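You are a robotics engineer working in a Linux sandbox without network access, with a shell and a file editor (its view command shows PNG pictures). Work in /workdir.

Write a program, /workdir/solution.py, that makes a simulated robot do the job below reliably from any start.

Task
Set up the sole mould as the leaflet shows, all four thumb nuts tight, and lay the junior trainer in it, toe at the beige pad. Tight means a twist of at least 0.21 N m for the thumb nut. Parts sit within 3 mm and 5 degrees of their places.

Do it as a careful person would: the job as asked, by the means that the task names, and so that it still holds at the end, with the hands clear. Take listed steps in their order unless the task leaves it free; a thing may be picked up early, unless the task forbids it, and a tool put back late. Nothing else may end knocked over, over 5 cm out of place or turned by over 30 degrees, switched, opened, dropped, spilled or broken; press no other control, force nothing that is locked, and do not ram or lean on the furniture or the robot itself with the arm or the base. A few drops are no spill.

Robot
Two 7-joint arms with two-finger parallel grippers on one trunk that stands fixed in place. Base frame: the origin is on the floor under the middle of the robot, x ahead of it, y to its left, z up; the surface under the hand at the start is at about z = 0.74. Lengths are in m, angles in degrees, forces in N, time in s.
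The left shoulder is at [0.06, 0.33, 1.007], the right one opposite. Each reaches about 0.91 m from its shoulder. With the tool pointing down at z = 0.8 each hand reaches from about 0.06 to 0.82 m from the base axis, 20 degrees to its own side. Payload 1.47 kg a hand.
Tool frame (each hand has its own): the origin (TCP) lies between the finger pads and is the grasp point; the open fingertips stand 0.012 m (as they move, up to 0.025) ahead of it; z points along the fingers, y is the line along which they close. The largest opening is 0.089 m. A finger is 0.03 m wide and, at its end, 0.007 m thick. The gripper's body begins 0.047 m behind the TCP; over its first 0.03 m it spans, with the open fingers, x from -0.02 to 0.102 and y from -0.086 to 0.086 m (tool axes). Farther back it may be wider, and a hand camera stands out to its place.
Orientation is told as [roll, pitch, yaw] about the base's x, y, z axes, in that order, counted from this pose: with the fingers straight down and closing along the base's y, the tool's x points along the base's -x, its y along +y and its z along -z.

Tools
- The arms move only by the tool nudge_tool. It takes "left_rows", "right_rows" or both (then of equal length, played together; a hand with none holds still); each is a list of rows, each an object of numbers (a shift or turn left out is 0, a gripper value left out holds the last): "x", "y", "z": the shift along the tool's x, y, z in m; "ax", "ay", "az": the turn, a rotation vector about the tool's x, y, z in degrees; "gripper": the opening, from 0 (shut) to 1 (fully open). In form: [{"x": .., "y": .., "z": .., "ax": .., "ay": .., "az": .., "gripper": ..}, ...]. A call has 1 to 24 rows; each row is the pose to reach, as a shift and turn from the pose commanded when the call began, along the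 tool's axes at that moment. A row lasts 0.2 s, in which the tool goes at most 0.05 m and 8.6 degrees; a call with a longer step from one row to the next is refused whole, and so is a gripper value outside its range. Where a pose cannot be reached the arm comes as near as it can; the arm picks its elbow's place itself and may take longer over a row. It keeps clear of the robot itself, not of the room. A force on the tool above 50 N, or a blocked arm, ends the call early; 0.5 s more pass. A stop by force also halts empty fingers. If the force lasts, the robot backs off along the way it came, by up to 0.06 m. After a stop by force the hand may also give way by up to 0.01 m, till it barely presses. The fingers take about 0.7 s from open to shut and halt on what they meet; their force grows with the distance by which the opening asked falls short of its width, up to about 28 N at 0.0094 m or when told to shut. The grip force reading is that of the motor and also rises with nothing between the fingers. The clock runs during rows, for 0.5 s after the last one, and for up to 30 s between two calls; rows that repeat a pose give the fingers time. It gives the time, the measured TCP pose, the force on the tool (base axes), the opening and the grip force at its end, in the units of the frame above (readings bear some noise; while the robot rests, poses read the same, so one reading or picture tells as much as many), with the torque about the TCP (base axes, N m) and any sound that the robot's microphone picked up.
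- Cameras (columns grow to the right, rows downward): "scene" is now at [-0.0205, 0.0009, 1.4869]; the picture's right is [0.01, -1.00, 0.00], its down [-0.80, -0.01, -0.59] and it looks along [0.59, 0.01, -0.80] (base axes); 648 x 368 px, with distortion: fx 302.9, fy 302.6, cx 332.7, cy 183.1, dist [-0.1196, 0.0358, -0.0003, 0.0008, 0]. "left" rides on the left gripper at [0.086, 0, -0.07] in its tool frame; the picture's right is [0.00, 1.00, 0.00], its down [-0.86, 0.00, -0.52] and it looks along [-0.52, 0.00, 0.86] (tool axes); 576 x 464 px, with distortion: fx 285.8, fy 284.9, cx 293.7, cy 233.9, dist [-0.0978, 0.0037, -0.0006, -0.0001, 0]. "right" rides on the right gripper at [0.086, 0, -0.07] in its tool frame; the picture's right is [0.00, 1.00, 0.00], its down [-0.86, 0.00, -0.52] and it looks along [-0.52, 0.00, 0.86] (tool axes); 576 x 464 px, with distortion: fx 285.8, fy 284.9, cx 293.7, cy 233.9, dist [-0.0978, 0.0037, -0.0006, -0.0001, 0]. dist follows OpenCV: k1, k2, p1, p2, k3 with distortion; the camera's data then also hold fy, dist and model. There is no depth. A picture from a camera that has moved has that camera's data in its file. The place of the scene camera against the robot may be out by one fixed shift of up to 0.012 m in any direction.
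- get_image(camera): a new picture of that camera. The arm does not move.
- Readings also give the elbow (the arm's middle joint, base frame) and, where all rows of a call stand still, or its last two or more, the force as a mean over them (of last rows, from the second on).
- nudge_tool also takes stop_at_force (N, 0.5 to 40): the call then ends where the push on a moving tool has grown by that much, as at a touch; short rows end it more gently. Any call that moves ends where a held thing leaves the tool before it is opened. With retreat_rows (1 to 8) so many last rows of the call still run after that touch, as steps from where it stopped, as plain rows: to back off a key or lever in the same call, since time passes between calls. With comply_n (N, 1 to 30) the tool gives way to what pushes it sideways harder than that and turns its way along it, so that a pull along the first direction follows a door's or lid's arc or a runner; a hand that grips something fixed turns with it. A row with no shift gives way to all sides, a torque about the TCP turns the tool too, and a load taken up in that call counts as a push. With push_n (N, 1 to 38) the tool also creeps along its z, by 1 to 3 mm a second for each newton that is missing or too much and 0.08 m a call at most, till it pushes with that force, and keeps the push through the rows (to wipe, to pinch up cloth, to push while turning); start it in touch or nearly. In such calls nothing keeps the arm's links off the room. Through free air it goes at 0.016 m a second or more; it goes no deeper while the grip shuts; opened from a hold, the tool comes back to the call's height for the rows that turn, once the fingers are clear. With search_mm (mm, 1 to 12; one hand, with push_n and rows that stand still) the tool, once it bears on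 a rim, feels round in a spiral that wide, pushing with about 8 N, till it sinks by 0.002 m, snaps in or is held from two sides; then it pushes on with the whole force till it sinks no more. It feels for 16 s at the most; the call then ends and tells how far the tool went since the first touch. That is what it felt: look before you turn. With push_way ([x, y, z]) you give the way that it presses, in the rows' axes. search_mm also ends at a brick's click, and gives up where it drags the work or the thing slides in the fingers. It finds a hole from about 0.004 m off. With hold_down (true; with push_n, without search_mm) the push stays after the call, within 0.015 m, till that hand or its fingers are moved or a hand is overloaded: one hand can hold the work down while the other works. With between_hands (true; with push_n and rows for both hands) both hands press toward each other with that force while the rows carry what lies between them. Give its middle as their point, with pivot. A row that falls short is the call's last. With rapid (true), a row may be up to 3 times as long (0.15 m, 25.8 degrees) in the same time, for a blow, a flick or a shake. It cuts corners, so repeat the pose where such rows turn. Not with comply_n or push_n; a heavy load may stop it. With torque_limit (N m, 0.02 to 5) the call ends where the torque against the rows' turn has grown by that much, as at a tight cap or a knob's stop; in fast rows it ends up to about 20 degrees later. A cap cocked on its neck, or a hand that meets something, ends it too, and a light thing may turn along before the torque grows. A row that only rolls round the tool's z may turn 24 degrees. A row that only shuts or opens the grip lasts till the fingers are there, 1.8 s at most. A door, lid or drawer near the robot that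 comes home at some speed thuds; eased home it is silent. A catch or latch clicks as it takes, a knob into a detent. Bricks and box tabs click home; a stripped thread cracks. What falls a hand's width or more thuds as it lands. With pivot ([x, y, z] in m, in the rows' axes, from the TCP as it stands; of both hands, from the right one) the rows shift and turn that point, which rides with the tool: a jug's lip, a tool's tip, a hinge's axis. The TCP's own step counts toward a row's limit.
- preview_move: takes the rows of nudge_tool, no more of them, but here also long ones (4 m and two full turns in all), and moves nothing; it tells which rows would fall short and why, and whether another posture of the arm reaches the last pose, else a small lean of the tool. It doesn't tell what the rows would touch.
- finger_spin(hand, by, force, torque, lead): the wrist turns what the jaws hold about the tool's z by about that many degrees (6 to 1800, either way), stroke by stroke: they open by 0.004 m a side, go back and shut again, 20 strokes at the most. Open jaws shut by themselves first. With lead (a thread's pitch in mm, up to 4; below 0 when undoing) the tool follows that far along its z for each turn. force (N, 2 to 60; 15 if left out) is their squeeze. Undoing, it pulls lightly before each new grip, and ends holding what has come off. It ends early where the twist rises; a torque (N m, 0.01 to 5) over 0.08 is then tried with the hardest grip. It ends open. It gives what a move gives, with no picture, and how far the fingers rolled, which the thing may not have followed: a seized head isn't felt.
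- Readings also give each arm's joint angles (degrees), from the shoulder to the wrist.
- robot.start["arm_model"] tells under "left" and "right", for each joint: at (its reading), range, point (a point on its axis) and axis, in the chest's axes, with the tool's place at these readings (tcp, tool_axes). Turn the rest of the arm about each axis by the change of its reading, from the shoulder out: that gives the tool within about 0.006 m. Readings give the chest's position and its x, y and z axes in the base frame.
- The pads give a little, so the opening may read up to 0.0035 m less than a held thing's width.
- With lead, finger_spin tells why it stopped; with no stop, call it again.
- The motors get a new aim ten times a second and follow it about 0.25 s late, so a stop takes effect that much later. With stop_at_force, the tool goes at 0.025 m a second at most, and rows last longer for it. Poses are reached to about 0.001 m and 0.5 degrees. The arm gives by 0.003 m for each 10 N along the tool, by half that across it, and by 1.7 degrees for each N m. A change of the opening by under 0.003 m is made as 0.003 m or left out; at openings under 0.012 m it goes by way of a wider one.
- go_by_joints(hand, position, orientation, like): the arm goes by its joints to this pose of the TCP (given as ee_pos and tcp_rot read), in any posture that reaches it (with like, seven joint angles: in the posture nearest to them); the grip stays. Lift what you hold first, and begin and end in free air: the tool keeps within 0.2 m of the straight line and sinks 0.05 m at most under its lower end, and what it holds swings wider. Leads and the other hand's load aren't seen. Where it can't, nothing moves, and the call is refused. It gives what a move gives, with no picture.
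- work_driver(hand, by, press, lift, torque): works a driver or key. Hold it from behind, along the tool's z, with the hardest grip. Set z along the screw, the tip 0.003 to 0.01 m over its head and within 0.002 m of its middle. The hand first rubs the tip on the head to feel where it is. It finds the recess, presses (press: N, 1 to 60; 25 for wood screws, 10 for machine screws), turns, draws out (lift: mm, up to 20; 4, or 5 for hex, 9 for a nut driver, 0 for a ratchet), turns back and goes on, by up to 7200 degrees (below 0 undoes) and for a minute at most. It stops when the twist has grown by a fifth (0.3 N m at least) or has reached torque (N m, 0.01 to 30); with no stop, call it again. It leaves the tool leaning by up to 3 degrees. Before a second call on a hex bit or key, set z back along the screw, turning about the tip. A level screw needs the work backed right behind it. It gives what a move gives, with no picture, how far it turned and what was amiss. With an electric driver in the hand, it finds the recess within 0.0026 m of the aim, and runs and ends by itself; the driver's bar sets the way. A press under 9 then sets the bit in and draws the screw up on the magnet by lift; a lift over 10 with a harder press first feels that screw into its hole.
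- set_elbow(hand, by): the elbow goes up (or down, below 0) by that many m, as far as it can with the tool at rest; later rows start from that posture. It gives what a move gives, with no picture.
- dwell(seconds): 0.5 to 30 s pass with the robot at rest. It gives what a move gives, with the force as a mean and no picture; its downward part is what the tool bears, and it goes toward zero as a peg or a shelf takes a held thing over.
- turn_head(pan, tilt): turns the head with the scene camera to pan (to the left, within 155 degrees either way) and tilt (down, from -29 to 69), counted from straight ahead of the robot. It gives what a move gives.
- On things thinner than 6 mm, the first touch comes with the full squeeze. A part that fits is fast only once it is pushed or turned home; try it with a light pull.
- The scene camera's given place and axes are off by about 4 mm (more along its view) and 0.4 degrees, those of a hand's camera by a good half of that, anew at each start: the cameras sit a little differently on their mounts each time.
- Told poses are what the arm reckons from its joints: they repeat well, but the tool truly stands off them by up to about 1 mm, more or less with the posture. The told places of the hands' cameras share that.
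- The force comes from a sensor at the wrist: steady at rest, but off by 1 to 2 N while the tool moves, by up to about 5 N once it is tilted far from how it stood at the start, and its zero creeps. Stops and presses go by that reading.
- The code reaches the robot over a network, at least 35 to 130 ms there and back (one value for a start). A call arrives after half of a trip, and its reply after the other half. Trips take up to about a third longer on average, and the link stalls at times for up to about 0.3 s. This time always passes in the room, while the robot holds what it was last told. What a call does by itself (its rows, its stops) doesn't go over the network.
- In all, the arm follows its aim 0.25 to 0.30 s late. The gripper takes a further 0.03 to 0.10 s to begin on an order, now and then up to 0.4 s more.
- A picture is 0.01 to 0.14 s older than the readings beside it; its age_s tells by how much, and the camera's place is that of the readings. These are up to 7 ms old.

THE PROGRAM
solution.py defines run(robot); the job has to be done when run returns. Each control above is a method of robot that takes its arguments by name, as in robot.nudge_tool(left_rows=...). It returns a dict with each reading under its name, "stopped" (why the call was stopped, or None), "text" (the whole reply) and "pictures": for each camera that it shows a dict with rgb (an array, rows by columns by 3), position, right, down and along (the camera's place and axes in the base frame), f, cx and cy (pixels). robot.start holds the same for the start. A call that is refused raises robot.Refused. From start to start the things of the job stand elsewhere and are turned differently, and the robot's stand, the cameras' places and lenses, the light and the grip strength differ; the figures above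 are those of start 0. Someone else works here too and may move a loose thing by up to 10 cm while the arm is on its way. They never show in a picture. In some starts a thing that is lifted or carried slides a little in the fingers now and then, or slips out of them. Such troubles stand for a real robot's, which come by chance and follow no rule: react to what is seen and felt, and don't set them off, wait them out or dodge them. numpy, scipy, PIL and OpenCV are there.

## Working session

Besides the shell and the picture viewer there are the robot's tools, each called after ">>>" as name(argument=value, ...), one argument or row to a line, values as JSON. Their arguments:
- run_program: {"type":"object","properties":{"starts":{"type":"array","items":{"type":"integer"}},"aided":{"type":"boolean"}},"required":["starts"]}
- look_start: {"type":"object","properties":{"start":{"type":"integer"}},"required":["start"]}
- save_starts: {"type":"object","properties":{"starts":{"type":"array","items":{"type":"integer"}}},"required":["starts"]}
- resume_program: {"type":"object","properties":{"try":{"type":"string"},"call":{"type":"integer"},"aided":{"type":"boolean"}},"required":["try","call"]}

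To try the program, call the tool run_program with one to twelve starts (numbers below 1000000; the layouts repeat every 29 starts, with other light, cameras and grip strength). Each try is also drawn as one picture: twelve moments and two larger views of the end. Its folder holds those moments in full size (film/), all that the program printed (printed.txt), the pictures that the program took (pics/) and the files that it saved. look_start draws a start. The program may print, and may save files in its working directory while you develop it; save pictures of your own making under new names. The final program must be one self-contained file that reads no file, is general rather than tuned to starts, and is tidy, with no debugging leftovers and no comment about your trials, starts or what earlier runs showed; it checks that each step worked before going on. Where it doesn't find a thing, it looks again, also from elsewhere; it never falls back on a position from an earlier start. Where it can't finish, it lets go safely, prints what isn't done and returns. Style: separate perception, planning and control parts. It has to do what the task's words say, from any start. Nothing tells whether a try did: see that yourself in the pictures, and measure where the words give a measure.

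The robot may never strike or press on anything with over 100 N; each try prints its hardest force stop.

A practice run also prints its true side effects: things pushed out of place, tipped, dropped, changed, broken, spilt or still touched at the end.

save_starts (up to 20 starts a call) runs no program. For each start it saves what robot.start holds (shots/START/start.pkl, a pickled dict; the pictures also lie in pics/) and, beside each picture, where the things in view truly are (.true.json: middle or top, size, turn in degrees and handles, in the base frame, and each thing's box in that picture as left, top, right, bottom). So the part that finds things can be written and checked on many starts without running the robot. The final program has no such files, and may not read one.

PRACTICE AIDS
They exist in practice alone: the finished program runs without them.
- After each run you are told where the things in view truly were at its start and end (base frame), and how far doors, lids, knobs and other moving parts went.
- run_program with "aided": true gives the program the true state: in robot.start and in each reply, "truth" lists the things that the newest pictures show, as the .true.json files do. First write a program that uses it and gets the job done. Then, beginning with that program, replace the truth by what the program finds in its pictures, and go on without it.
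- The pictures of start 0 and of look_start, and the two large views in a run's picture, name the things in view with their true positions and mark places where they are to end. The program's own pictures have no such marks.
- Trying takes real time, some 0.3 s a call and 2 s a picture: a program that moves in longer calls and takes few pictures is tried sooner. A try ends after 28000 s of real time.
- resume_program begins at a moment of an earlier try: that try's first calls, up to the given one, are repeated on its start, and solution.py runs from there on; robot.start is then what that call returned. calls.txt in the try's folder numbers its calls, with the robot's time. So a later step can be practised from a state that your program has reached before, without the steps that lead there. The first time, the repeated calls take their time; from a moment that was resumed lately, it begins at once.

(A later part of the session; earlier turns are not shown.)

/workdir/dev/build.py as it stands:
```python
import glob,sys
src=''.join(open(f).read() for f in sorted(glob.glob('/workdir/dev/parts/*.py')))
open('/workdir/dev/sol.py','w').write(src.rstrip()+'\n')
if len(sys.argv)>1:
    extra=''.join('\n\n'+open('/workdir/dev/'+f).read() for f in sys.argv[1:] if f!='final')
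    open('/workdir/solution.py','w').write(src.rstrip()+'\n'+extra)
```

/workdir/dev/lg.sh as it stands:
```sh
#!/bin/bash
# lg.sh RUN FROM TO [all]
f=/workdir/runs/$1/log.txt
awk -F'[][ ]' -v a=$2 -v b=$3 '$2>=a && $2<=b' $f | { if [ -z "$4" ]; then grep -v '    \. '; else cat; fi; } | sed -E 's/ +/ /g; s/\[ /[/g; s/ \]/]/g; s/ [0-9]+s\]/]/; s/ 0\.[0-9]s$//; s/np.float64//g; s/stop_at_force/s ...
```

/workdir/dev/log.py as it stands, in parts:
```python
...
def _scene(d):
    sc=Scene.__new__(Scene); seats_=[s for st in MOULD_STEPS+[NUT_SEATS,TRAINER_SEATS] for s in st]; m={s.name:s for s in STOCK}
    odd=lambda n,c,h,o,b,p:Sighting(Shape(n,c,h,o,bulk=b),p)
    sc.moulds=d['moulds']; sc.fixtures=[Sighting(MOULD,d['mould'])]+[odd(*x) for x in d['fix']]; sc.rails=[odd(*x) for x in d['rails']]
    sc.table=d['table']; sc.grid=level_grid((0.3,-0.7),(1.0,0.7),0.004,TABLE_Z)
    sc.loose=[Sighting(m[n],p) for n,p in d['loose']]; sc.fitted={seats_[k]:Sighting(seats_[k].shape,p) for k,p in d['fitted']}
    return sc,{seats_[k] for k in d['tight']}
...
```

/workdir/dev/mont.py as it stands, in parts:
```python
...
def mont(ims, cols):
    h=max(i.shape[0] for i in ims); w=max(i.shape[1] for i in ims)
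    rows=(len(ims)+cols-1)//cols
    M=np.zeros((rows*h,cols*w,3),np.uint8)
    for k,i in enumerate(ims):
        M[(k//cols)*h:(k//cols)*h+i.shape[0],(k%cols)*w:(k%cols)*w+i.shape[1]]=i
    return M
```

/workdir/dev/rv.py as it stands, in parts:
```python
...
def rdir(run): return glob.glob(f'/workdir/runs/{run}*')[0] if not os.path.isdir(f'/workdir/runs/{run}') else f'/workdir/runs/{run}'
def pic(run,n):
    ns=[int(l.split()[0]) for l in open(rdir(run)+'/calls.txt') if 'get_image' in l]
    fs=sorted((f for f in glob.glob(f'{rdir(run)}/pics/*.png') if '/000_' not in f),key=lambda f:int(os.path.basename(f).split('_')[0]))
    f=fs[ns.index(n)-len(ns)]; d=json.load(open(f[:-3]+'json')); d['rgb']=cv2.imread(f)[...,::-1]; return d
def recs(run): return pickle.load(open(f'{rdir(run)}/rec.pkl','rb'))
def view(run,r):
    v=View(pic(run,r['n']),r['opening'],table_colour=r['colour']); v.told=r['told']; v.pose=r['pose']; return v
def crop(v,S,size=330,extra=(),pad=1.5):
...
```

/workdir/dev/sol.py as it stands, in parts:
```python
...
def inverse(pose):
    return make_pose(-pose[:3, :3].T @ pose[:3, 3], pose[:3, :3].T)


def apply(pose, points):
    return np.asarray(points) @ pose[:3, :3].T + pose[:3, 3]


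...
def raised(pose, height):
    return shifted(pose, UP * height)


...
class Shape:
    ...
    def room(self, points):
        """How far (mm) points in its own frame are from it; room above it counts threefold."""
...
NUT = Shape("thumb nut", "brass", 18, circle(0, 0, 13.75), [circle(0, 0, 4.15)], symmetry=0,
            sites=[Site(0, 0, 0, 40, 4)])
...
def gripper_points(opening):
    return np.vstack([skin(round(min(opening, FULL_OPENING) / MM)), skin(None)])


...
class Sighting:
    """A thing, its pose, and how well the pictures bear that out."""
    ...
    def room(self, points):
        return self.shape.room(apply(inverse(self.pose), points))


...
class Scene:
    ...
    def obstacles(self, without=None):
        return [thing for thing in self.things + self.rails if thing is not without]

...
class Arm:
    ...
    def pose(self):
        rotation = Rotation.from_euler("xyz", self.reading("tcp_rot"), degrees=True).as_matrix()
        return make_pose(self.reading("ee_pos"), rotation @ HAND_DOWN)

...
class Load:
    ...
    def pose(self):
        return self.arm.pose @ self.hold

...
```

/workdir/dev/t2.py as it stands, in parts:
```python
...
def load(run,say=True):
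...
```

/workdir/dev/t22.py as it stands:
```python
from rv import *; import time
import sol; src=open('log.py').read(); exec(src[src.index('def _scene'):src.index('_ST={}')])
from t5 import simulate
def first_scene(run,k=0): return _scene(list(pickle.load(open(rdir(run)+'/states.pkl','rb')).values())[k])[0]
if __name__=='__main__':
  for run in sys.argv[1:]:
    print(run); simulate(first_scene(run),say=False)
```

```bash
cd /workdir/dev; W=200 ./lg.sh 021_start12 165 200 all
```

```text
[165] . l 1 [555.2 29. 826.2] F [0.0, 0.3, -3.1] T [-0.03, -0.01, 0.01] w 0.03 28.0 j [36 30 -6 101 3 49 29] 
[166] . l 7 {'saf': 4.5} [556.2 29. 808.6] F [0.3, 0.2, -1.3] T [-0.03, 0.1, 0.01] w 0.03 28.1 j [36 32 -5 101 4 47 29] 
[166] lower from [-0.42 0.1 17.98] [-0.02 -0.27 -0.01] to 0.4 of 11.0 [0.53 0.1 0.38] [-0.02 -0.17 -0.01]
[167] held slotted cover sup 0.83 shown 0.87 [0.08 0.] d(tool) [-0.42 0.17 0.03] [0.01 -0.15 -0.16] vs truth [-0.25 -0.17 -0.25] 0.1 tilt 0
[168] . l 1 [556.2 29. 807.3] F [0.1, 0.2, -0.6] T [-0.02, 0.0, 0.01] w 0.0364 0.0 j [36 32 -5 101 4 47 29] 
[169] . l 4 [555.6 28.8 852.5] F [-0.1, 0.4, -0.8] T [-0.05, -0.02, 0.0] w 0.0364 0.0 j [36 28 -5 99 3 53 29] 
[170] rest slotted cover sup 0.96 shown 1.00 d [0.38 0.22 0.03] [0.01 -0.02 -0.02] goal vs truth [-0.77 -0.05 0.45] 0.0 tilt 0
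[170] PLAN slotted cover left at [0. -46.] lean 40 skew 12 cost 23.7 open +14 [764.82 68.25 739.91] yaw 168.3 tilt 0.0 -> [756. 444. 740.] yaw -30.0 tilt 0.0 RELAY
[171] . l 18 [773. 152.1 861.1] F [0.2, 0.1, -0.8] T [-0.1, -0.01, 0.0] w 0.0444 0.0 j [-6 66 24 44 19 70 -93] 
[172] check slotted cover d [0.31 -0.55 -0.13] [-0.04 -0.01 0.01] sup 0.99 vs truth [0.13 -0.3 0.27] 0.3 tilt 0
[173] . l 6 [774.4 113.2 815.8] F [0.3, 0.1, -0.8] T [-0.09, 0.01, 0.0] w 0.0444 0.1 j [-2 71 24 42 19 66 -92] 
[174] check slotted cover d [-0.01 -0. 0.17] [-0.01 0. 0.01] sup 1.00 vs truth [0.12 -0.3 0.44] 0.3 tilt 0
[175] . l 1 [773.2 112.5 813.9] F [0.3, 0.2, -0.8] T [-0.1, 0.0, 0.0] w 0.0444 0.0 j [-3 71 24 43 19 65 -93] 
[176] . l 12 {'saf': 4.5} [772.9 112.9 789.2] F [0.2, 0.1, -0.3] T [-0.07, 0.01, 0.01] w 0.0444 0.9 j [-3 74 24 42 19 64 -94] STOP stopped in row 10 (left hand): force
[177] . l 1 [772.9 112.9 789.3] F [0.6, 0.1, -0.4] T [-0.07, 0.04, -0.01] w 0.0444 0.1 j [-3 73 24 42 19 64 -94] 
[178] . l 3 [773.3 112.6 814.3] F [0.4, 0.0, -0.6] T [-0.06, 0.03, -0.02] w 0.0444 0.0 j [-3 71 24 42 19 66 -92] 
[178] MISHAP the fingers did not close on the slotted cover
[178] PLAN slotted cover left at [0. 46.] lean 40 skew 12 cost 23.4 open +14 [765.12 67.7 739.94] yaw 168.3 tilt 0.0 -> [756. 444. 740.] yaw 30.0 tilt 0.0 RELAY
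[179] . l 6 [773. 150.9 859.8] F [0.3, 0.2, -0.6] T [-0.08, 0.01, -0.01] w 0.0444 0.0 j [-6 66 24 44 19 70 -92] 
[180] check slotted cover d [0.1 -0.04 -0.01] [0.01 -0. -0.02] sup 0.99 vs truth [0.23 -0.34 0.43] 0.3 tilt 0
[181] . l 6 [773.7 112.6 815.6] F [0.4, 0.3, -0.3] T [-0.07, 0.02, -0.01] w 0.0444 0.1 j [-3 71 24 42 18 66 -92] 
[182] check slotted cover d [-0.43 0.11 -0.07] [-0. 0. 0.02] sup 0.99 vs truth [-0.2 -0.23 0.36] 0.3 tilt 0
[183] . l 1 [773.1 112.7 813.8] F [0.5, 0.1, -0.5] T [-0.07, 0.02, -0.02] w 0.0444 0.1 j [-3 71 24 43 19 65 -93] 
[184] . l 12 {'saf': 4.5} [773. 113.1 789.] F [0.9, 0.5, 0.2] T [-0.05, 0.08, -0.04] w 0.0444 0.1 j [-3 74 24 41 18 64 -94] STOP stopped in row 10 (left hand): force
[185] . l 1 [772.8 113. 789.3] F [0.5, 0.2, 0.0] T [-0.06, 0.04, 0.0] w 0.0444 0.0 j [-3 74 24 42 19 64 -94] 
[186] . l 3 [772.2 112.9 814.8] F [0.4, 0.2, -0.6] T [-0.09, 0.03, -0.02] w 0.0444 0.0 j [-3 71 24 43 18 65 -92] 
[186] MISHAP the fingers did not close on the slotted cover
[186] PLAN slotted cover left at [-0. -46.] lean -40 skew 12 cost 23.7 open +14 [764.8 67.76 739.86] yaw 168.3 tilt 0.0 -> [756. 444. 740.] yaw -150.0 tilt 0.0 RELAY 1.0s
[187] . l 24 [772.1 148. 857.7] F [0.4, 0.2, -0.6] T [-0.07, 0.01, -0.01] w 0.0444 0.0 j [1 64 4 44 38 73 67] 
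[188] . l 4 [772.3 151. 860.2] F [0.4, 0.2, -0.8] T [-0.11, 0.03, -0.01] w 0.0444 0.0 j [2 64 3 44 39 74 81] 
[189] check slotted cover d [0.27 -0.46 -0.02] [0.04 -0.02 -0.18] sup 0.98 vs truth [0.07 -0.7 0.34] 0.2 tilt 0
[189] MISHAP there is no room for that grip
[189] PLAN none slotted cover
[189] PLAN none slotted cover
[189] STUCK no slotted cover was found that a hand can take
[189] PLAN yellow side pad right at [0. 0.] lean 0 skew 0 cost 0.1 open +15 [434.88 -122.05 740.01] yaw 85.3 tilt 0.0 -> [555.57 55.44 758.] yaw -90.0 tilt 0.1
[190] . l 17 [508.7 559.5 1029.3] F [0.0, 0.0, -0.8] T [0.0, -0.01, 0.01] w 0.0444 0.0 j [-16 5 -12 101 1 74 -1] 
[191] . r 16 [434.9 -121.5 884.5] F [0.0, -0.2, 0.3] T [0.04, 0.02, 0.0] w 0.0328 0.0 j [27 -1 2 133 0 48 34] 
[192] check yellow side pad d [0.43 -0.16 -0.11] [-0. -0.01 0.] sup 1.00 vs truth [0.31 -0.21 -0.1] 0.3 tilt 0
[193] . r 6 [435.9 -121.8 824.4] F [0.0, -0.1, 0.3] T [0.01, 0.02, 0.0] w 0.0328 0.0 j [27 6 2 136 0 38 34] 
[194] check yellow side pad d [0.17 -0.13 0.03] [-0. 0. 0.] sup 1.00 vs truth [0.49 -0.34 -0.07] 0.3 tilt 0
[195] . r 1 [435.8 -121.8 824.6] F [-0.3, 0.0, 0.3] T [0.0, -0.02, 0.01] w 0.0328 0.0 j [27 6 2 136 0 38 34] 
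[196] . r 7 {'saf': 4.5} [435.8 -122.3 800.4] F [-0.1, -0.1, 0.4] T [0.01, 0.0, 0.01] w 0.0328 0.1 j [26 9 2 137 0 34 34] 
[197] . r 1 [435.6 -122.4 800.7] F [-0.1, 0.8, 0.2] T [0.01, -0.1, 0.05] w 0.0172 28.0 j [27 9 2 137 -1 34 34] 
[198] . r 4 [435.5 -121.7 840.4] F [-0.1, -0.1, -0.9] T [0.01, 0.0, 0.0] w 0.0172 27.6 j [26 4 3 136 0 41 34] 
[199] . r 10 [555.5 56. 861.9] F [0.1, 0.1, -0.9] T [-0.01, 0.04, 0.0] w 0.0172 28.0 j [35 37 4 83 -3 60 40] 
[200] held yellow side pad sup 0.93 shown 0.47 [-0.05 3.72] d(tool) [-0.23 0.72 0.04] [0.01 -0.02 0.07] vs truth [1.22 -0.85 0.1] -0.4 tilt 0
```

```bash
cd /workdir/dev; cat t33.py; ls /workdir/runs/021_start12 /workdir/runs/021_start12/film; python3 - <<'E'
from rv import *
ims=[pic('021_start12',n)['rgb'][...,::-1] for n in (172,174,189)]
cv2.imwrite('/workdir/tmp/a.png',mont(ims,3))
E
```

```text
from t22 import *; from t22 import _scene
run=sys.argv[1]; n=int(sys.argv[2]); name=sys.argv[3]
ST=pickle.load(open(rdir(run)+'/states.pkl','rb')); k=max(x for x in ST if x<=n); sc=_scene(ST[k])[0]
T=[t for t in sc.loose if t.shape.name==name]
for t in T:
    print(k,t.place*1000,yaw_of(t.pose),tilt_of(t.pose))
    for hand in HANDS:
        rows=[]
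        for g in grips(t.shape):
            for P in t.shape.alike(t.pose):
                tool=P@g.approach; s=strain(hand,tool[None],LIFT)[0]
                if np.isfinite(s):
                    pts=apply(raised(tool,t.shape.give*MM),gripper_points(g.width+.007))
                    rm=[(round(room_for(pts,[o]),1),o.shape.name) for o in sc.obstacles()]
                    rows.append((min(rm),round(g.cost,1),g.lean,g.skew,(g.pose[:2,3]*1000).round().tolist()))
        print(hand,len(rows)); [print('  ',r) for r in sorted(rows,reverse=True)[:5]]
im=np.full((700,1400,3),255,np.uint8); im[sc.table.T[::-1,::-1].repeat(4,0).repeat(4,1)[:700,:1400]]=(250,230,210)
for o in sc.obstacles():
    for ol,top in o.shape.bulk:
        P=apply(o.pose,at_height(ol*MM,0)); cv2.polylines(im,[np.column_stack([700-P[:,1]*1000,1000-P[:,0]*1000]).astype(np.int32)],True,(0,0,255) if o in T else (0,0,0))
cv2.imwrite('/workdir/tmp/a.png',cv2.resize(im,None,fx=.7,fy=.7,interpolation=cv2.INTER_AREA))
/workdir/runs/021_start12:
calls.txt
film
film.png
log.txt
moves.pkl
pics
printed.txt
rec.pkl
solution.py
states.pkl
truth.pkl

/workdir/runs/021_start12/film:
00_0s.png
01_42s.png
02_72s.png
03_123s.png
04_177s.png
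05_223s.png
06_340s.png
07_422s.png
08_579s.png
09_795s.png
10_882s.png
11_1018s.png
```

View /workdir/tmp/a.png

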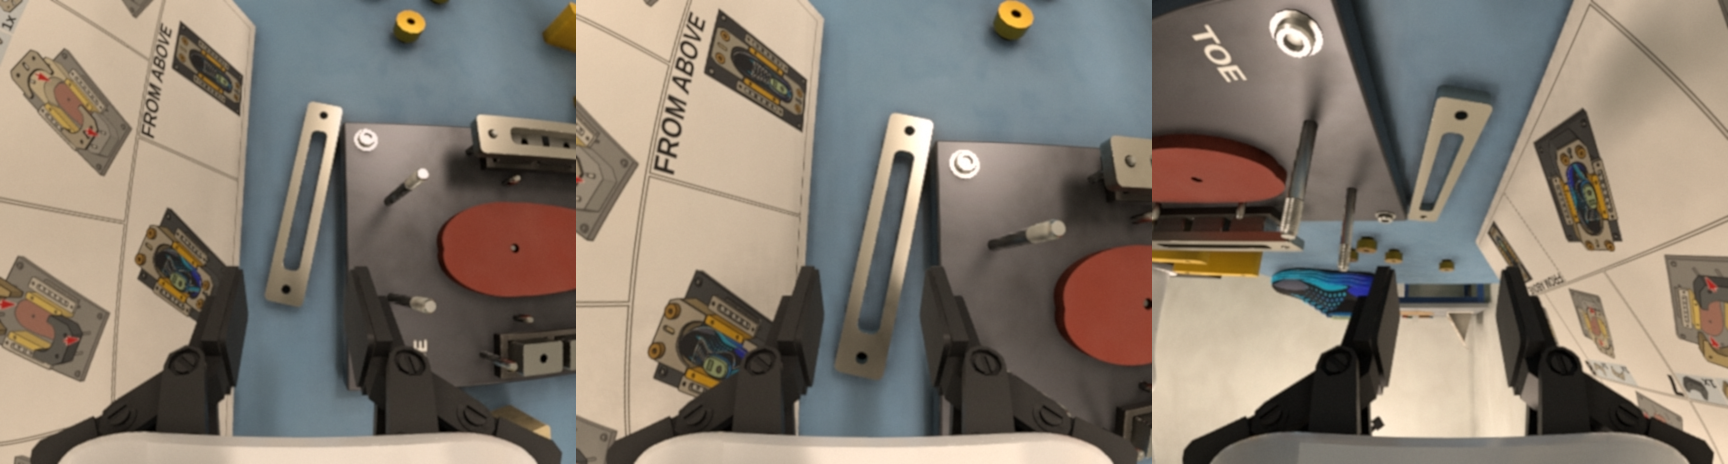

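```bash
cd /workdir/dev; python3 build.py >/dev/null; cat t22.py | head -30; cat > /tmp/q1.py <<'E'
from t22 import *; from t22 import _scene
run='021_start12'
ST=pickle.load(open(rdir(run)+'/states.pkl','rb')); k=max(x for x in ST if x<=176); sc=_scene(ST[k])[0]
MV=pickle.load(open(rdir(run)+'/moves.pkl','rb'))
for m in MV:
    if m['n'] in (176,177):
        print(m['n'],m['before'][:3,3],m['last'][:3,3]); 
tool=[m for m in MV if m['n']==177][0]['before']
print(tool.round(3))
for dz in (0,-0.003,-0.01,-0.02):
    pts=apply(raised(tool,dz),gripper_points(0.0444))
    for o in sc.obstacles():
        r=o.room(pts)
        if r.min()<40: print(dz,o.shape.name,r.min().round(1),(pts[r.argmin()]*1000).round(),(apply(inverse(raised(tool,dz)),pts[r.argmin()])*1000).round())
print(sc.fixtures[1].pose.round(3), sc.fixtures[0].pose.round(3))
E
PYTHONPATH=. python3 /tmp/q1.py; grep -i -A12 leaflet /workdir/shots/12/pics/000_scene.true.json | tr -d ' \n' | cut -c1-600
```

```text
from rv import *; import time
import sol; src=open('log.py').read(); exec(src[src.index('def _scene'):src.index('_ST={}')])
from t5 import simulate
def first_scene(run,k=0): return _scene(list(pickle.load(open(rdir(run)+'/states.pkl','rb')).values())[k])[0]
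if __name__=='__main__':
  for run in sys.argv[1:]:
    print(run); simulate(first_scene(run),say=False)Traceback (most recent call last):
  File "/tmp/q1.py", line 1, in <module>
    from t22 import *; from t22 import _scene
    ^^^^^^^^^^^^^^^^^
  File "/workdir/dev/t22.py", line 1, in <module>
    from rv import *; import time
    ^^^^^^^^^^^^^^^^
  File "/workdir/dev/rv.py", line 1, in <module>
    from t_det import *; from mont import mont; import glob, os
    ^^^^^^^^^^^^^^^^^^^
  File "/workdir/dev/t_det.py", line 2, in <module>
    from sol import *; from truth import *
    ^^^^^^^^^^^^^^^^^
  File "/workdir/dev/sol.py", line 12, in <module>
    import cv2
ModuleNotFoundError: No module named 'cv2'
```

```bash
cd /workdir/dev; echo $PYTHONPATH; printf '#!/bin/bash\ncd /workdir/dev; PYTHONPATH=.:$PYTHONPATH python3 "$@"\n' > /workdir/dev/py; chmod +x py; ./py /tmp/q1.py; python3 - <<'E'
import json,glob
for f in glob.glob('/workdir/shots/12/pics/*scene.true.json'):
    d=json.load(open(f)); 
    for t in (d if isinstance(d,list) else d.get('things',d.get('truth'))):
        if 'leaf' in t['name'] or 'mould' in t['name']: print(t)
E
```

```text
176 [0.77 0.11 0.81] [0.77 0.11 0.77]
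177 [0.77 0.11 0.79] [0.77 0.11 0.79]
[[ 0.   -1.    0.    0.77]
 [-0.76 -0.01 -0.65  0.11]
 [ 0.65  0.   -0.76  0.79]
 [ 0.    0.    0.    1.  ]]
0 mould base 3.6 [709. 147. 808.] [-14.  64. -37.]
0 slotted cover 37.5 [744. 109. 761.] [-15.  29.  24.]
-0.003 mould base 3.6 [709. 147. 805.] [-14.  64. -37.]
-0.003 slotted cover 28.5 [744. 109. 758.] [-15.  29.  24.]
-0.01 mould base 3.6 [709. 147. 798.] [-14.  64. -37.]
-0.01 leaflet 36.5 [837. 143. 793.] [-14. -64. -29.]
-0.01 slotted cover 7.5 [751. 109. 751.] [-15.  22.  24.]
-0.02 mould base 3.6 [709. 147. 788.] [-14.  64. -37.]
-0.02 leaflet 18.9 [837. 143. 783.] [-14. -64. -29.]
-0.02 slotted cover 4.8 [795. 116. 750.] [-15. -22.  13.]
[[-0.02  0.59 -0.81  0.91]
 [-1.   -0.01  0.02  0.1 ]
 [-0.    0.81  0.59  0.87]
 [ 0.    0.    0.    1.  ]] [[ 0.    1.   -0.    0.56]
 [-1.    0.   -0.    0.11]
 [-0.    0.    1.    0.74]
 [ 0.    0.    0.    1.  ]]
```

```bash
cd /workdir/dev; cat drops.py | head -30; python3 drops.py 021_start1$ 2>/dev/null | head -30; W=170 ./lg.sh 021_start1 20 135
```

```text
import sys,re,glob
for d in sys.argv[1:]:
  for f in sorted(glob.glob(f'/workdir/runs/{d}*/log.txt')):
    Ls=open(f).read().split('\n'); plan=''; zg=0; out=[]
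    for i,l in enumerate(Ls):
        if ' PLAN ' in l: plan=re.sub(r' at \[.*?\]',' ',l.split('PLAN ')[1]).split(' skew')[0]
        m=re.search(r'\. nudge \w (\d+) .*?\[ *(\S+) +(\S+) +(\S+) *\] F',l)
        if m and 'stop_at_force' in l: g=[float(m.group(k)) for k in (2,3,4)]
        if 'held thing left' in l and m and 'MISHAP' not in l:
            p=[float(m.group(k)) for k in (2,3,4)]
            after=[re.search(r'vs truth.*?tilt \d+',x) for x in Ls[i:i+25] if (' rest ' in x or 'ABOUT' in x)]
            out.append('  %s DROP %s | %s up %.0f along %.0f | %s'%(l.split()[0],plan,re.search(r'row \d+',l).group(0)+'/'+m.group(1),p[2]-g[2],((p[0]-g[0])**2+(p[1]-g[1])**2)**.5,[re.sub(' +',' ',a.group(0)) for a in after if a][:1]))
        if 'SLID' in l: out.append('  %s SLID %s %s'%(l.split()[0],plan,re.sub(' +',' ',l.split('d(tool)')[1])[:90]))
        if 'has been moved' in l and 'MISHAP' in l: out.append('  %s MOVED %s'%(l.split()[0],plan))
    print(f.split('/')[3]); print('\n'.join(out[:14])) if out else 0
[20] calib 7 [-0.8 0.27 1.07] [0.13 -0.02 0.17] [555.21 10.01 740.02] yaw -89.8 tilt 0.0 0.80 3.7s
[38] calib 7 [-1.87 -0.08 -3.71] [-0.3 -0.2 0.04] [555.08 9.81 740.] yaw -90.0 tilt 0.1 0.87 2.9s
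[38] take_in 20 missing {} 12.5s
[38] PLAN sole pad right at [0. -42.] lean 0 skew 0 cost 0.4 open +15 [484.19 -291.53 739.94] yaw -93.1 tilt 0.1 -> [555.07 9.8 758.] yaw -90.0 tilt 0.1
[40] check sole pad d [-0.2 0.22 0.07] [-0.01 0.04 -0.12] sup 1.00 vs truth [0.99 -0.31 0.01] -0.2 tilt 0
[42] check sole pad d [-0.36 -0.12 -0.03] [-0. -0.02 0.02] sup 1.00 vs truth [0.62 -0.42 -0.02] -0.2 tilt 0
[48] held sole pad sup 1.00 shown 0.65 [-0.09 3.11] d(tool) [0.46 0.8 0.09] [-0.01 -0.12 -0.24] vs truth [0.5 -0.39 -0.44] 0.0 tilt 0
[50] lower from [-0.07 -0.67 14.96] [0.15 0.01 0.01] to 0.6 of 8.0 [0.93 -0.27 0.56] [0.15 0.01 0.01]
[51] held sole pad sup 1.00 shown 0.64 [-0.1 3.44] d(tool) [0.19 0.51 0.12] [-0.01 -0.1 -0.25] vs truth [0.72 -0.19 -0.47] 0.1 tilt 0
[54] rest sole pad sup 1.00 shown 0.80 d [0.88 -0.32 -0.05] [-0.01 -0.03 0.08] goal vs truth [0.07 -0.21 -0.] 0.0 tilt 0
[54] PLAN wall block left at [0. 0.] lean 0 skew 0 cost 0.2 open +15 [743.83 189.14 739.99] yaw 126.7 tilt 0.0 -> [555.43 -71. 757.97] yaw 90.2 tilt 0.0
[57] check wall block d [-0.62 -1.91 0.02] [0.01 0.03 0.11] sup 0.90 vs truth [0.21 -0.77 0.01] 0.8 tilt 0
[59] check wall block d [0.28 -0.19 -0.02] [0. -0.01 -0.29] sup 1.00 vs truth [0.48 -0.97 -0.01] 0.5 tilt 0
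[65] held wall block sup 1.00 shown 0.46 [0.12 0.] d(tool) [0.09 0.39 0.03] [0. 0.05 0.05] vs truth [-0.03 0.61 -0.24] 0.4 tilt 0
[69] lower from [0.41 0.18 17.09] [0.07 -0.05 0.19] to 0.5 of 10.0 [0.11 -0.42 0.49] [0.07 -0.05 0.19]
[70] held wall block sup 1.00 shown 0.46 [0.19 0.] d(tool) [-0.21 0.3 -0.03] [0. 0.09 -0.12] vs truth [0.22 0.64 -0.48] 0.5 tilt 0
[73] rest wall block sup 1.00 shown 1.00 d [-0.27 -0.57 -0.03] [-0. 0.03 0.3] goal vs truth [-0.57 0.99 -0.03] 0.2 tilt 0
[73] PLAN wall block left at [0. 0.] lean 0 skew 0 cost 0.3 open +15 [692.21 319.67 740.] yaw 66.8 tilt 0.0 -> [554.99 91. 758.07] yaw 90.2 tilt 0.0
[75] check wall block d [-0.57 -1.4 -0.01] [-0.01 -0. 0.44] sup 1.00 vs truth [-0.36 0.26 -0.01] 0.3 tilt 0
[77] check wall block d [0.13 0.15 -0.03] [0. -0. -0.77] sup 0.99 vs truth [-0.23 0.41 -0.04] -0.5 tilt 0
[83] held wall block sup 0.83 shown 0.46 [0.07 0.] d(tool) [1. 0.14 0.04] [0. -0.09 -0.13] vs truth [0.66 0.66 1.82] 0.2 tilt 1
[85] lower from [0.21 0.43 16.35] [0.07 -0.12 0.07] to 1.5 of 10.0 [0.88 0.23 1.45] [0.07 -0.22 0.07]
[86] held wall block sup 0.88 shown 0.46 [0.15 0.] d(tool) [1.25 0.24 0.04] [0. 0.15 -0.12] vs truth [1.02 0.1 1.52] 0.2 tilt 1
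[89] rest wall block sup 1.00 shown 1.00 d [-0.1 -0.23 -0.06] [-0. -0.05 -0.15] goal vs truth [-0.01 -0.01 0.07] 0.2 tilt 0
[89] PLAN wall block left at [0. 5.] lean 16 skew 0 cost 0.9 open +15 [659.82 479.7 739.99] yaw 2.8 tilt 0.0 -> [596.99 91.11 758.07] yaw 90.2 tilt 0.0
[91] check wall block d [1.32 0.78 0.02] [0.03 0.01 -0.36] sup 1.00 vs truth [0.14 -0.52 0.01] 0.4 tilt 0
[93] check wall block d [-0.2 0.47 -0.03] [0. 0. -0.34] sup 1.00 vs truth [-0.06 -0.06 -0.03] 0.1 tilt 0
[99] held wall block SLID sup 0.97 shown 0.49 [0.02 0.] d(tool) [-1.12 0.25 4.64] [-0.03 -1.94 0.1] vs truth [-0.51 0.49 -1.59] -0.1 tilt 2
[101] held wall block sup 1.00 shown 0.49 [0.07 0.] d(tool) [-0.61 0.16 -0.22] [-0.02 -0.05 0.07] vs truth [-0.25 0.46 -1.59] -0.1 tilt 0
[103] lower from [-0.12 -0.26 16.9] [-0.03 -0.31 0.16] to -0.3 of 10.0 [-0.3 0.25 -0.31] [-0.03 -0.21 0.26]
[104] held wall block sup 1.00 shown 0.49 [0.17 0.] d(tool) [-0.54 0.29 -0.21] [-0.02 -0.04 0.05] vs truth [0.15 0.23 -1.34] 0.4 tilt 0
[107] rest wall block sup 0.97 shown 1.00 d [0.33 0.32 -0.02] [0. -0.02 0.49] goal vs truth [-0.57 0.1 -0.03] 0.2 tilt 0
[107] PLAN wall block left at [0. 5.] lean 16 skew 0 cost 0.9 open +15 [792.7 362.21 739.98] yaw 157.1 tilt 0.0 -> [596.99 91.11 758.07] yaw 90.2 tilt 0.0
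[109] check wall block d [1.37 -0.13 0.01] [0.01 -0. -0.44] sup 1.00 vs truth [0.07 0.08 -0.01] -0.4 tilt 0
[111] check wall block d [-0.18 -0.35 0.02] [-0.01 0.01 0.23] sup 1.00 vs truth [-0.11 -0.27 0.01] -0.1 tilt 0
[116] MISHAP the left arm did not get through (stopped in row 4 (left hand): the held thing left the tool; the commanded pose is now the measured one)
[120] rest wall block NONE goal vs truth [0.79 10.8 76.18] 58.0 tilt 90
[126] ABOUT wall block sup 0.16 shown 1.00 d [0.4 0.57 -7.72] [4.69 0.01 -0.83] vs truth [1.26 10.4 68.55] 57.3 tilt 90
[128] take_in [] missing {'wall block': 1}
[130] take_in [] missing {'wall block': 1}
[132] take_in [] missing {'wall block': 1}
[134] take_in [] missing {'wall block': 1}
```

```bash
cd /workdir/dev; python3 drops.py 01 02 | grep -E "DROP|^0" | grep -B1 DROP | grep -v '^--' | cut -c1-170
```

```text
010_start0
  [337 DROP toe clamp plate left site 1 lean 8 cost 1.4 open +15 [651.98 595.02 740.14] yaw -27.8 tilt 0.5 -> [675.03  60.83 799.4 ] yaw -89.9 tilt 0.1  0.0s | row 3/4 up
  [348 DROP toe clamp plate left site 0 lean 8 cost 1.2 open +15 [651.42 594.8  741.18] yaw -27.2 tilt 0.0 -> [675.03  60.83 799.4 ] yaw -89.9 tilt 0.1  0.0s | row 4/4 up
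010_start1
  [298 DROP beige toe pad left site 0 lean 8 cost 0.8 open +15 [593.23 215.68 740.09] yaw -109.8 tilt 0.0 -> [676.13  10.56 757.23] yaw -89.8 tilt 0.0  0.1s | row 4/4 up 
  [382 DROP toe clamp plate left site 1 lean 8 cost 1.3 open +15 [560.2  428.12 750.38] yaw -16.4 tilt 9.6 -> [676.09  10.56 799.23] yaw -89.8 tilt 0.0  0.0s | row 4/4 up
  [401 DROP toe clamp plate left site 1 lean 8 cost 1.9 open +15 [553.37 420.38 750.88] yaw -21.4 tilt 9.9 -> [676.09  10.56 799.23] yaw -89.8 tilt 0.0  0.0s | row 3/4 up
  [420 DROP toe clamp plate left site 2 lean 8 cost 2.4 open +15 [548.28 416.03 751.67] yaw -23.5 tilt 10.6 -> [676.09  10.56 799.23] yaw -89.8 tilt 0.0  0.0s | row 3/4 u
  [461 DROP heel clamp plate left site 1 lean -8 cost 1.6 open +15 [394.88 421.72 750.77] yaw 82.5 tilt 10.8 -> [434.1    9.61 799.03] yaw -89.8 tilt 0.0  0.1s | row 18/2
  [481 DROP heel clamp plate left site 1 lean 8 cost 1.2 open +15 [515.29 268.69 746.14] yaw -14.8 tilt 6.3 -> [434.1    9.61 799.03] yaw -89.8 tilt 0.0  0.1s | row 12/16
  [527 DROP heel clamp plate right site 1 lean 0 cost 1.6 open +15 [462.71 147.97 766.41] yaw -68.7 tilt 28.6 -> [434.02   9.58 798.45] yaw -90.0 tilt 0.1  0.1s | row 8/1
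010_start5
  [393 DROP heel clamp plate left site 0 lean 0 cost 1.0 open +15 [423.28 364.24 748.88] yaw 134.3 tilt 7.7 -> [433.28 -89.82 798.47] yaw -89.9 tilt 0.1  0.0s | row 22/24
  [414 DROP heel clamp plate right site 0 lean -8 cost 0.3 open +15 [430.25  26.37 765.01] yaw -99.8 tilt 24.2 -> [433.23 -89.53 798.92] yaw -90.0 tilt 0.1  0.0s | row 6/
  [436 DROP heel clamp plate right site 0 lean -8 cost 0.3 open +15 [425.88  24.41 755.72] yaw -103.6 tilt 15.8 -> [433.23 -89.53 798.92] yaw -90.0 tilt 0.1  0.1s | row 3
  [459 DROP heel clamp plate right site 0 lean -8 cost 0.3 open +15 [439.88  36.04 752.49] yaw -109.3 tilt 13.3 -> [433.23 -89.53 798.92] yaw -90.0 tilt 0.1  0.0s | row 3
  [483 DROP heel clamp plate right site 0 lean 0 cost 0.2 open +15 [449.36  42.04 751.45] yaw -117.0 tilt 11.6 -> [433.23 -89.53 798.92] yaw -90.0 tilt 0.1  0.0s | row 4/
011_start4
  [130 DROP wall block left  lean 24 | row 9/19 up 100 along 223 | ['vs truth [-48.59 146.77 0.3 ] 86.7 tilt 0']
  [272 DROP heel clamp plate left  lean 0 | row 8/18 up 88 along 181 | ['vs truth [ -9.32 118.23 -11.87] -21.8 tilt 0']
011_start7
  [49 DROP sole pad left  lean 55 | row 4/4 up 37 along 0 | ['vs truth [ 1.03 6.22 -0.31] 2.9 tilt 0']
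  [72 DROP sole pad left  lean 55 | row 4/4 up 40 along 1 | ['vs truth [409. 815. -0.] -21.0 tilt 0']
012_start0
  [94 DROP  | row 4/4 up 31 along 1 | []
  [104 DROP  | row 1/1 up 9 along 5 | []
  [120 DROP  | row 4/4 up 31 along 1 | []
  [142 DROP  | row 4/4 up 31 along 1 | []
012_start10
  [59 DROP  | row 4/4 up 28 along 1 | []
  [69 DROP  | row 1/1 up 8 along 2 | []
  [94 DROP  | row 4/4 up 30 along 0 | []
  [107 DROP  | row 4/4 up 30 along 1 | []
  [120 DROP  | row 4/4 up 32 along 1 | []
  [142 DROP  | row 4/4 up 33 along 1 | []
015_start0
  [26 DROP  | row 4/4 up 39 along 1 | []
  [37 DROP  | row 4/4 up 41 along 1 | []
  [84 DROP  | row 4/4 up 41 along 1 | []
  [95 DROP  | row 4/4 up 39 along 0 | []
021_start1
  [116 DROP wall block left  lean 16 | row 4/14 up 76 along 60 | ['vs truth [ 0.79 10.8 76.18] 58.0 tilt 90']
  [281 DROP slotted cover right  lean 0 | row 4/4 up 40 along 0 | ['vs truth [ 2.23 -1.24 40.75] 2.8 tilt 0']
  [401 DROP heel clamp plate left  lean 0 | row 13/24 up 76 along 170 | ['vs truth [-134.82 259.47 824.16] -6.5 tilt 180']
  [480 DROP thumb nut right  lean 0 | row 1/16 up 44 along 0 | ['vs truth [87.35 -7.68 44.01] 165.4 tilt 0']
021_start16
  [59 DROP sole pad right  lean 0 | row 4/4 up 40 along 1 | ['vs truth [ 1.45 0.22 39.68] 1.5 tilt 0']
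  [318 DROP heel clamp plate left  lean 0 | row 5/13 up 76 along 107 | ['vs truth [-28.25 -29.32 87.56] -13.2 tilt 0']
  [646 DROP junior trainer right  lean 0 | row 18/20 up 100 along 435 | ['vs truth [ 70.27 127.15 96.15] -1.1 tilt 0']
```

```bash
cd /workdir/dev; W=150 ./lg.sh 021_start1 135 700 | grep -E "PLAN|MISHAP|STUCK|ABOUT|NONE|SLID|take_in \[\(" | sed -E 's/ skew 0//; s/ open \+[0-9]+//; s/tilt 0\.[0-9]//g' | cut -c1-150 | head -90
```

```text
[183] PLAN wall block left at [0. 5.] lean 16 cost 0.9 [674.84 402.42 739.98] yaw 47.0  -> [596.99 91.11 758.07] yaw 90.2 tilt
[221] PLAN wall block right at [5. 0.] lean 16 cost 6.9 [756.27 -91. 739.98] yaw 148.3  -> [500.16 143.92 739.98] yaw -60.1 ti
[238] PLAN wall block left at [-0. -5.] lean -16 cost 1.9 [500.14 143.53 740.01] yaw -59.8  -> [512.99 90.88 758.06] yaw 90.2 t
[256] PLAN slotted cover right at [0. 0.] lean 0 cost 0.1 [655.64 -198.08 739.92] yaw 89.0  -> [555.11 -71.22 781.93] yaw -90.
[273] PLAN slotted cover right at [0. 0.] lean 0 cost 0.1 [631.18 -137.67 740.24] yaw 88.8  -> [555.01 90.78 782.06] yaw -90.0
[281] MISHAP the slotted cover did not come up
[285] rest slotted cover NONE goal vs truth [2.23 -1.24 40.75] 2.8 tilt 0
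[291] ABOUT slotted cover sup 0.34 shown 1.00 d [-0.29 2.85 -7.12] [17.62 10.86 -3.5] vs truth [2.74 0.33 33.13] -2.5 tilt 0 1.1s
[293] take_in [('slotted cover', '[629.35 -135.71 740.04] yaw 86.5 ', (1.0))] missing {}
[293] PLAN slotted cover right at [0. 0.] lean 0 cost 0.1 [629.35 -135.71 740.04] yaw 86.5  -> [555.01 90.78 782.06] yaw -90.0
[309] PLAN yellow side pad right at [0. 0.] lean 0 cost 0.1 [467.32 -210.95 740.1] yaw 89.3  -> [555.1 -44.2 757.96] yaw -90.0
[325] PLAN yellow side pad right at [0. 0.] lean 0 cost 0.1 [420.01 -143.88 740.02] yaw 100.7  -> [555.04 63.8 758.04] yaw -90
[341] PLAN beige toe pad left at [-2. 22.] lean 8 cost 0.7 [589.04 211.15 740.] yaw -107.2  -> [676.21 10.33 758.03] yaw -89.8
[358] PLAN grey heel pad left at [0. -22.] lean 0 cost 0.9 [442.91 216.98 739.71] yaw 93.6  -> [434.21 9.66 758.01] yaw -89.8 
[372] held grey heel pad SLID sup 0.83 shown 0.64 [-0.08 0.88] d(tool) [-0.26 0.62 -2.07] [-0.08 0.33 0.36] vs truth [0.13 0.01 -0.1] 0.1 tilt 0 1.2s
[375] PLAN toe clamp plate left at [-2. 24.] lean 24 cost 3.6 [560.55 428.86 749.74] yaw -16.4 tilt 9.6 -> [676.21 10.3 800.03] yaw -8
[391] PLAN heel clamp plate left at [-0. -23.] lean 0 cost 1.3 [395.44 422.57 749.81] yaw 83.3 tilt 10.0 -> [434.21 9.64 799.51] yaw -
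[401] MISHAP the left arm did not get through (stopped in row 13 (left hand): the held thing left the tool; the commanded pose is now the measured one
[405] rest heel clamp plate NONE goal vs truth [-134.82 259.47 824.16] -6.5 tilt 180
[411] ABOUT heel clamp plate sup 0.06 shown 1.00 d [-0.59 1.53 9.7] [-3.42 -2.52 -2.13] vs truth [-135.19 261.05 833.89] -8.6 tilt 180 1.0s
[471] PLAN none heel clamp plate
[471] PLAN none heel clamp plate
[471] STUCK no heel clamp plate was found that a hand can take
[471] PLAN thumb nut right at [-0. -0.] lean 0 cost 0.1 [741.53 -265.28 740.05] yaw 2.3  -> [407.03 39.67 812.96] yaw -105.0 t
[480] MISHAP the right arm did not get through (stopped in row 1 (right hand): the held thing left the tool; the commanded pose is now the measured on
[484] rest thumb nut NONE goal vs truth [87.35 -7.68 44.01] 165.4 tilt 0
[490] ABOUT thumb nut sup 0.00 shown 1.00 d [0. 0. 0.] [0. 0. 0.] vs truth [87.32 -7.7 43.81] 165.4 tilt 0
[492] take_in [('thumb nut', '[685.96 -268.46 739.97] yaw 0.8 ', (0.83))] missing {'heel clamp plate': 1}
[492] PLAN thumb nut right at [-0. -0.] lean 0 cost 0.0 [650.98 -472.03 739.97] yaw 1.3  -> [407.03 39.67 812.96] yaw -45.0 ti
[508] PLAN thumb nut right at [-0. -0.] lean 0 cost 0.1 [685.96 -268.46 739.97] yaw 0.8  -> [407.03 39.67 812.96] yaw -60.0 ti
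[518] held thumb nut SLID sup 0.55 shown 0.71 [0. 0.] d(tool) [0.2 0.23 -0.49] [0.01 0.01 -0.05] vs truth [-247.4 297.41 94.86] -102.9 tilt 0
[520] held thumb nut SLID sup 0.59 shown 0.69 [0.08 0.] d(tool) [-0.72 0.56 -3.82] [0.01 0.16 -0.01] vs truth [-247.76 296.37 98.68] -102.9 tilt 0
[522] held thumb nut SLID sup 0.61 shown 0.74 [-0.06 0.] d(tool) [-0.08 0.13 4.27] [0. -0.85 0.07] vs truth [-246.74 297.69 94.7] -103.0 tilt 0
[522] MISHAP the thumb nut cannot be put in as it is held
[528] PLAN thumb nut right at [-0. 0.] lean 0 cost 0.0 [689.27 -269.6 739.92] yaw -99.1  -> [407.03 39.67 812.96] yaw 120.0 ti
[530] MISHAP the thumb nut has been moved
[532] take_in [('thumb nut', '[685. -269.18 739.91] yaw -0.3 ', (1.0))] missing {'heel clamp plate': 1}
[532] PLAN thumb nut right at [-0. -0.] lean 0 cost 0.1 [685. -269.18 739.91] yaw -0.3  -> [407.03 39.67 812.96] yaw -60.0 til
[534] MISHAP the thumb nut has been moved
[536] take_in [('thumb nut', '[684.93 -268.91 739.9] yaw 1.2 ', (1.0))] missing {'heel clamp plate': 1}
[536] PLAN thumb nut right at [-0. -0.] lean 0 cost 0.1 [684.93 -268.91 739.9] yaw 1.2  -> [407.03 39.67 812.96] yaw -60.0 til
[538] MISHAP the thumb nut has been moved
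[540] take_in [('thumb nut', '[684.91 -269.04 739.9] yaw -1.0 ', (1.0))] missing {'heel clamp plate': 1}
[540] PLAN thumb nut right at [-0. -0.] lean 0 cost 0.1 [684.91 -269.04 739.9] yaw -1.0  -> [407.03 39.67 812.96] yaw -60.0 ti
[542] MISHAP the thumb nut has been moved
[544] take_in [('thumb nut', '[684.7 -269.04 739.9] yaw 2.4 ', (1.0))] missing {'heel clamp plate': 1}
[544] PLAN thumb nut right at [-0. -0.] lean 0 cost 0.0 [684.7 -269.04 739.9] yaw 2.4  -> [407.03 39.67 812.96] yaw -60.0 tilt
[546] MISHAP the thumb nut has been moved
[548] take_in [('thumb nut', '[684.93 -268.85 739.9] yaw 1.8 ', (1.0))] missing {'heel clamp plate': 1}
[548] PLAN thumb nut right at [-0. -0.] lean 0 cost 0.1 [684.93 -268.85 739.9] yaw 1.8  -> [407.03 39.67 812.96] yaw -60.0 til
[550] MISHAP the thumb nut has been moved
```

```bash
cd /workdir/dev; cat > /tmp/q2.py <<'E'
from rv import *
run='021_start1'
R={r['n']:r for r in recs(run)}
ims=[]
for n in (494,510,512,518,530):
    if n in R:
        r=R[n]; v=view(run,r); s=Sighting(NUT,r['expected']); im=crop(v,[s],300,pad=2.2); ims.append(im)
for n in (120,):
    im=pic(run,n)['rgb'][...,::-1]; ims.append(cv2.resize(im[100:400,140:440],(300,300)))
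for n in (122,124,126):
    im=pic(run,n)['rgb'][...,::-1]; ims.append(cv2.resize(im[130:280,220:370],(300,300),interpolation=cv2.INTER_CUBIC))
cv2.imwrite('/workdir/tmp/a.png',mont(ims,5))
print([t for t in R[530]['truth'] if 'nut' in t['name']][:3])
print([t for t in R[120]['truth'] if 'block' in t['name']][:3])
E
./py /tmp/q2.py
```

```text
[{'name': 'thumb nut', 'centre': [0.654, -0.258, 0.749], 'size': [0.028, 0.028, 0.018], 'yaw': 43.0, 'tilt': 0, 'foot_top_z': [0.74, 0.758]}]
[{'name': 'wall block', 'centre': [0.555, 0.091, 0.77], 'size': [0.022, 0.034, 0.024], 'yaw': 90.0, 'tilt': 0, 'foot_top_z': [0.758, 0.782]}, {'name': 'wall block', 'centre': [0.756, -0.091, 0.752], 'size': [0.022, 0.034, 0.024], 'yaw': -32.0, 'tilt': 0, 'foot_top_z': [0.74, 0.764]}, {'name': 'wall block', 'centre': [0.556, -0.072, 0.77], 'size': [0.022, 0.034, 0.024], 'yaw': 90.0, 'tilt': 0, 'foot_top_z': [0.758, 0.782]}]
```

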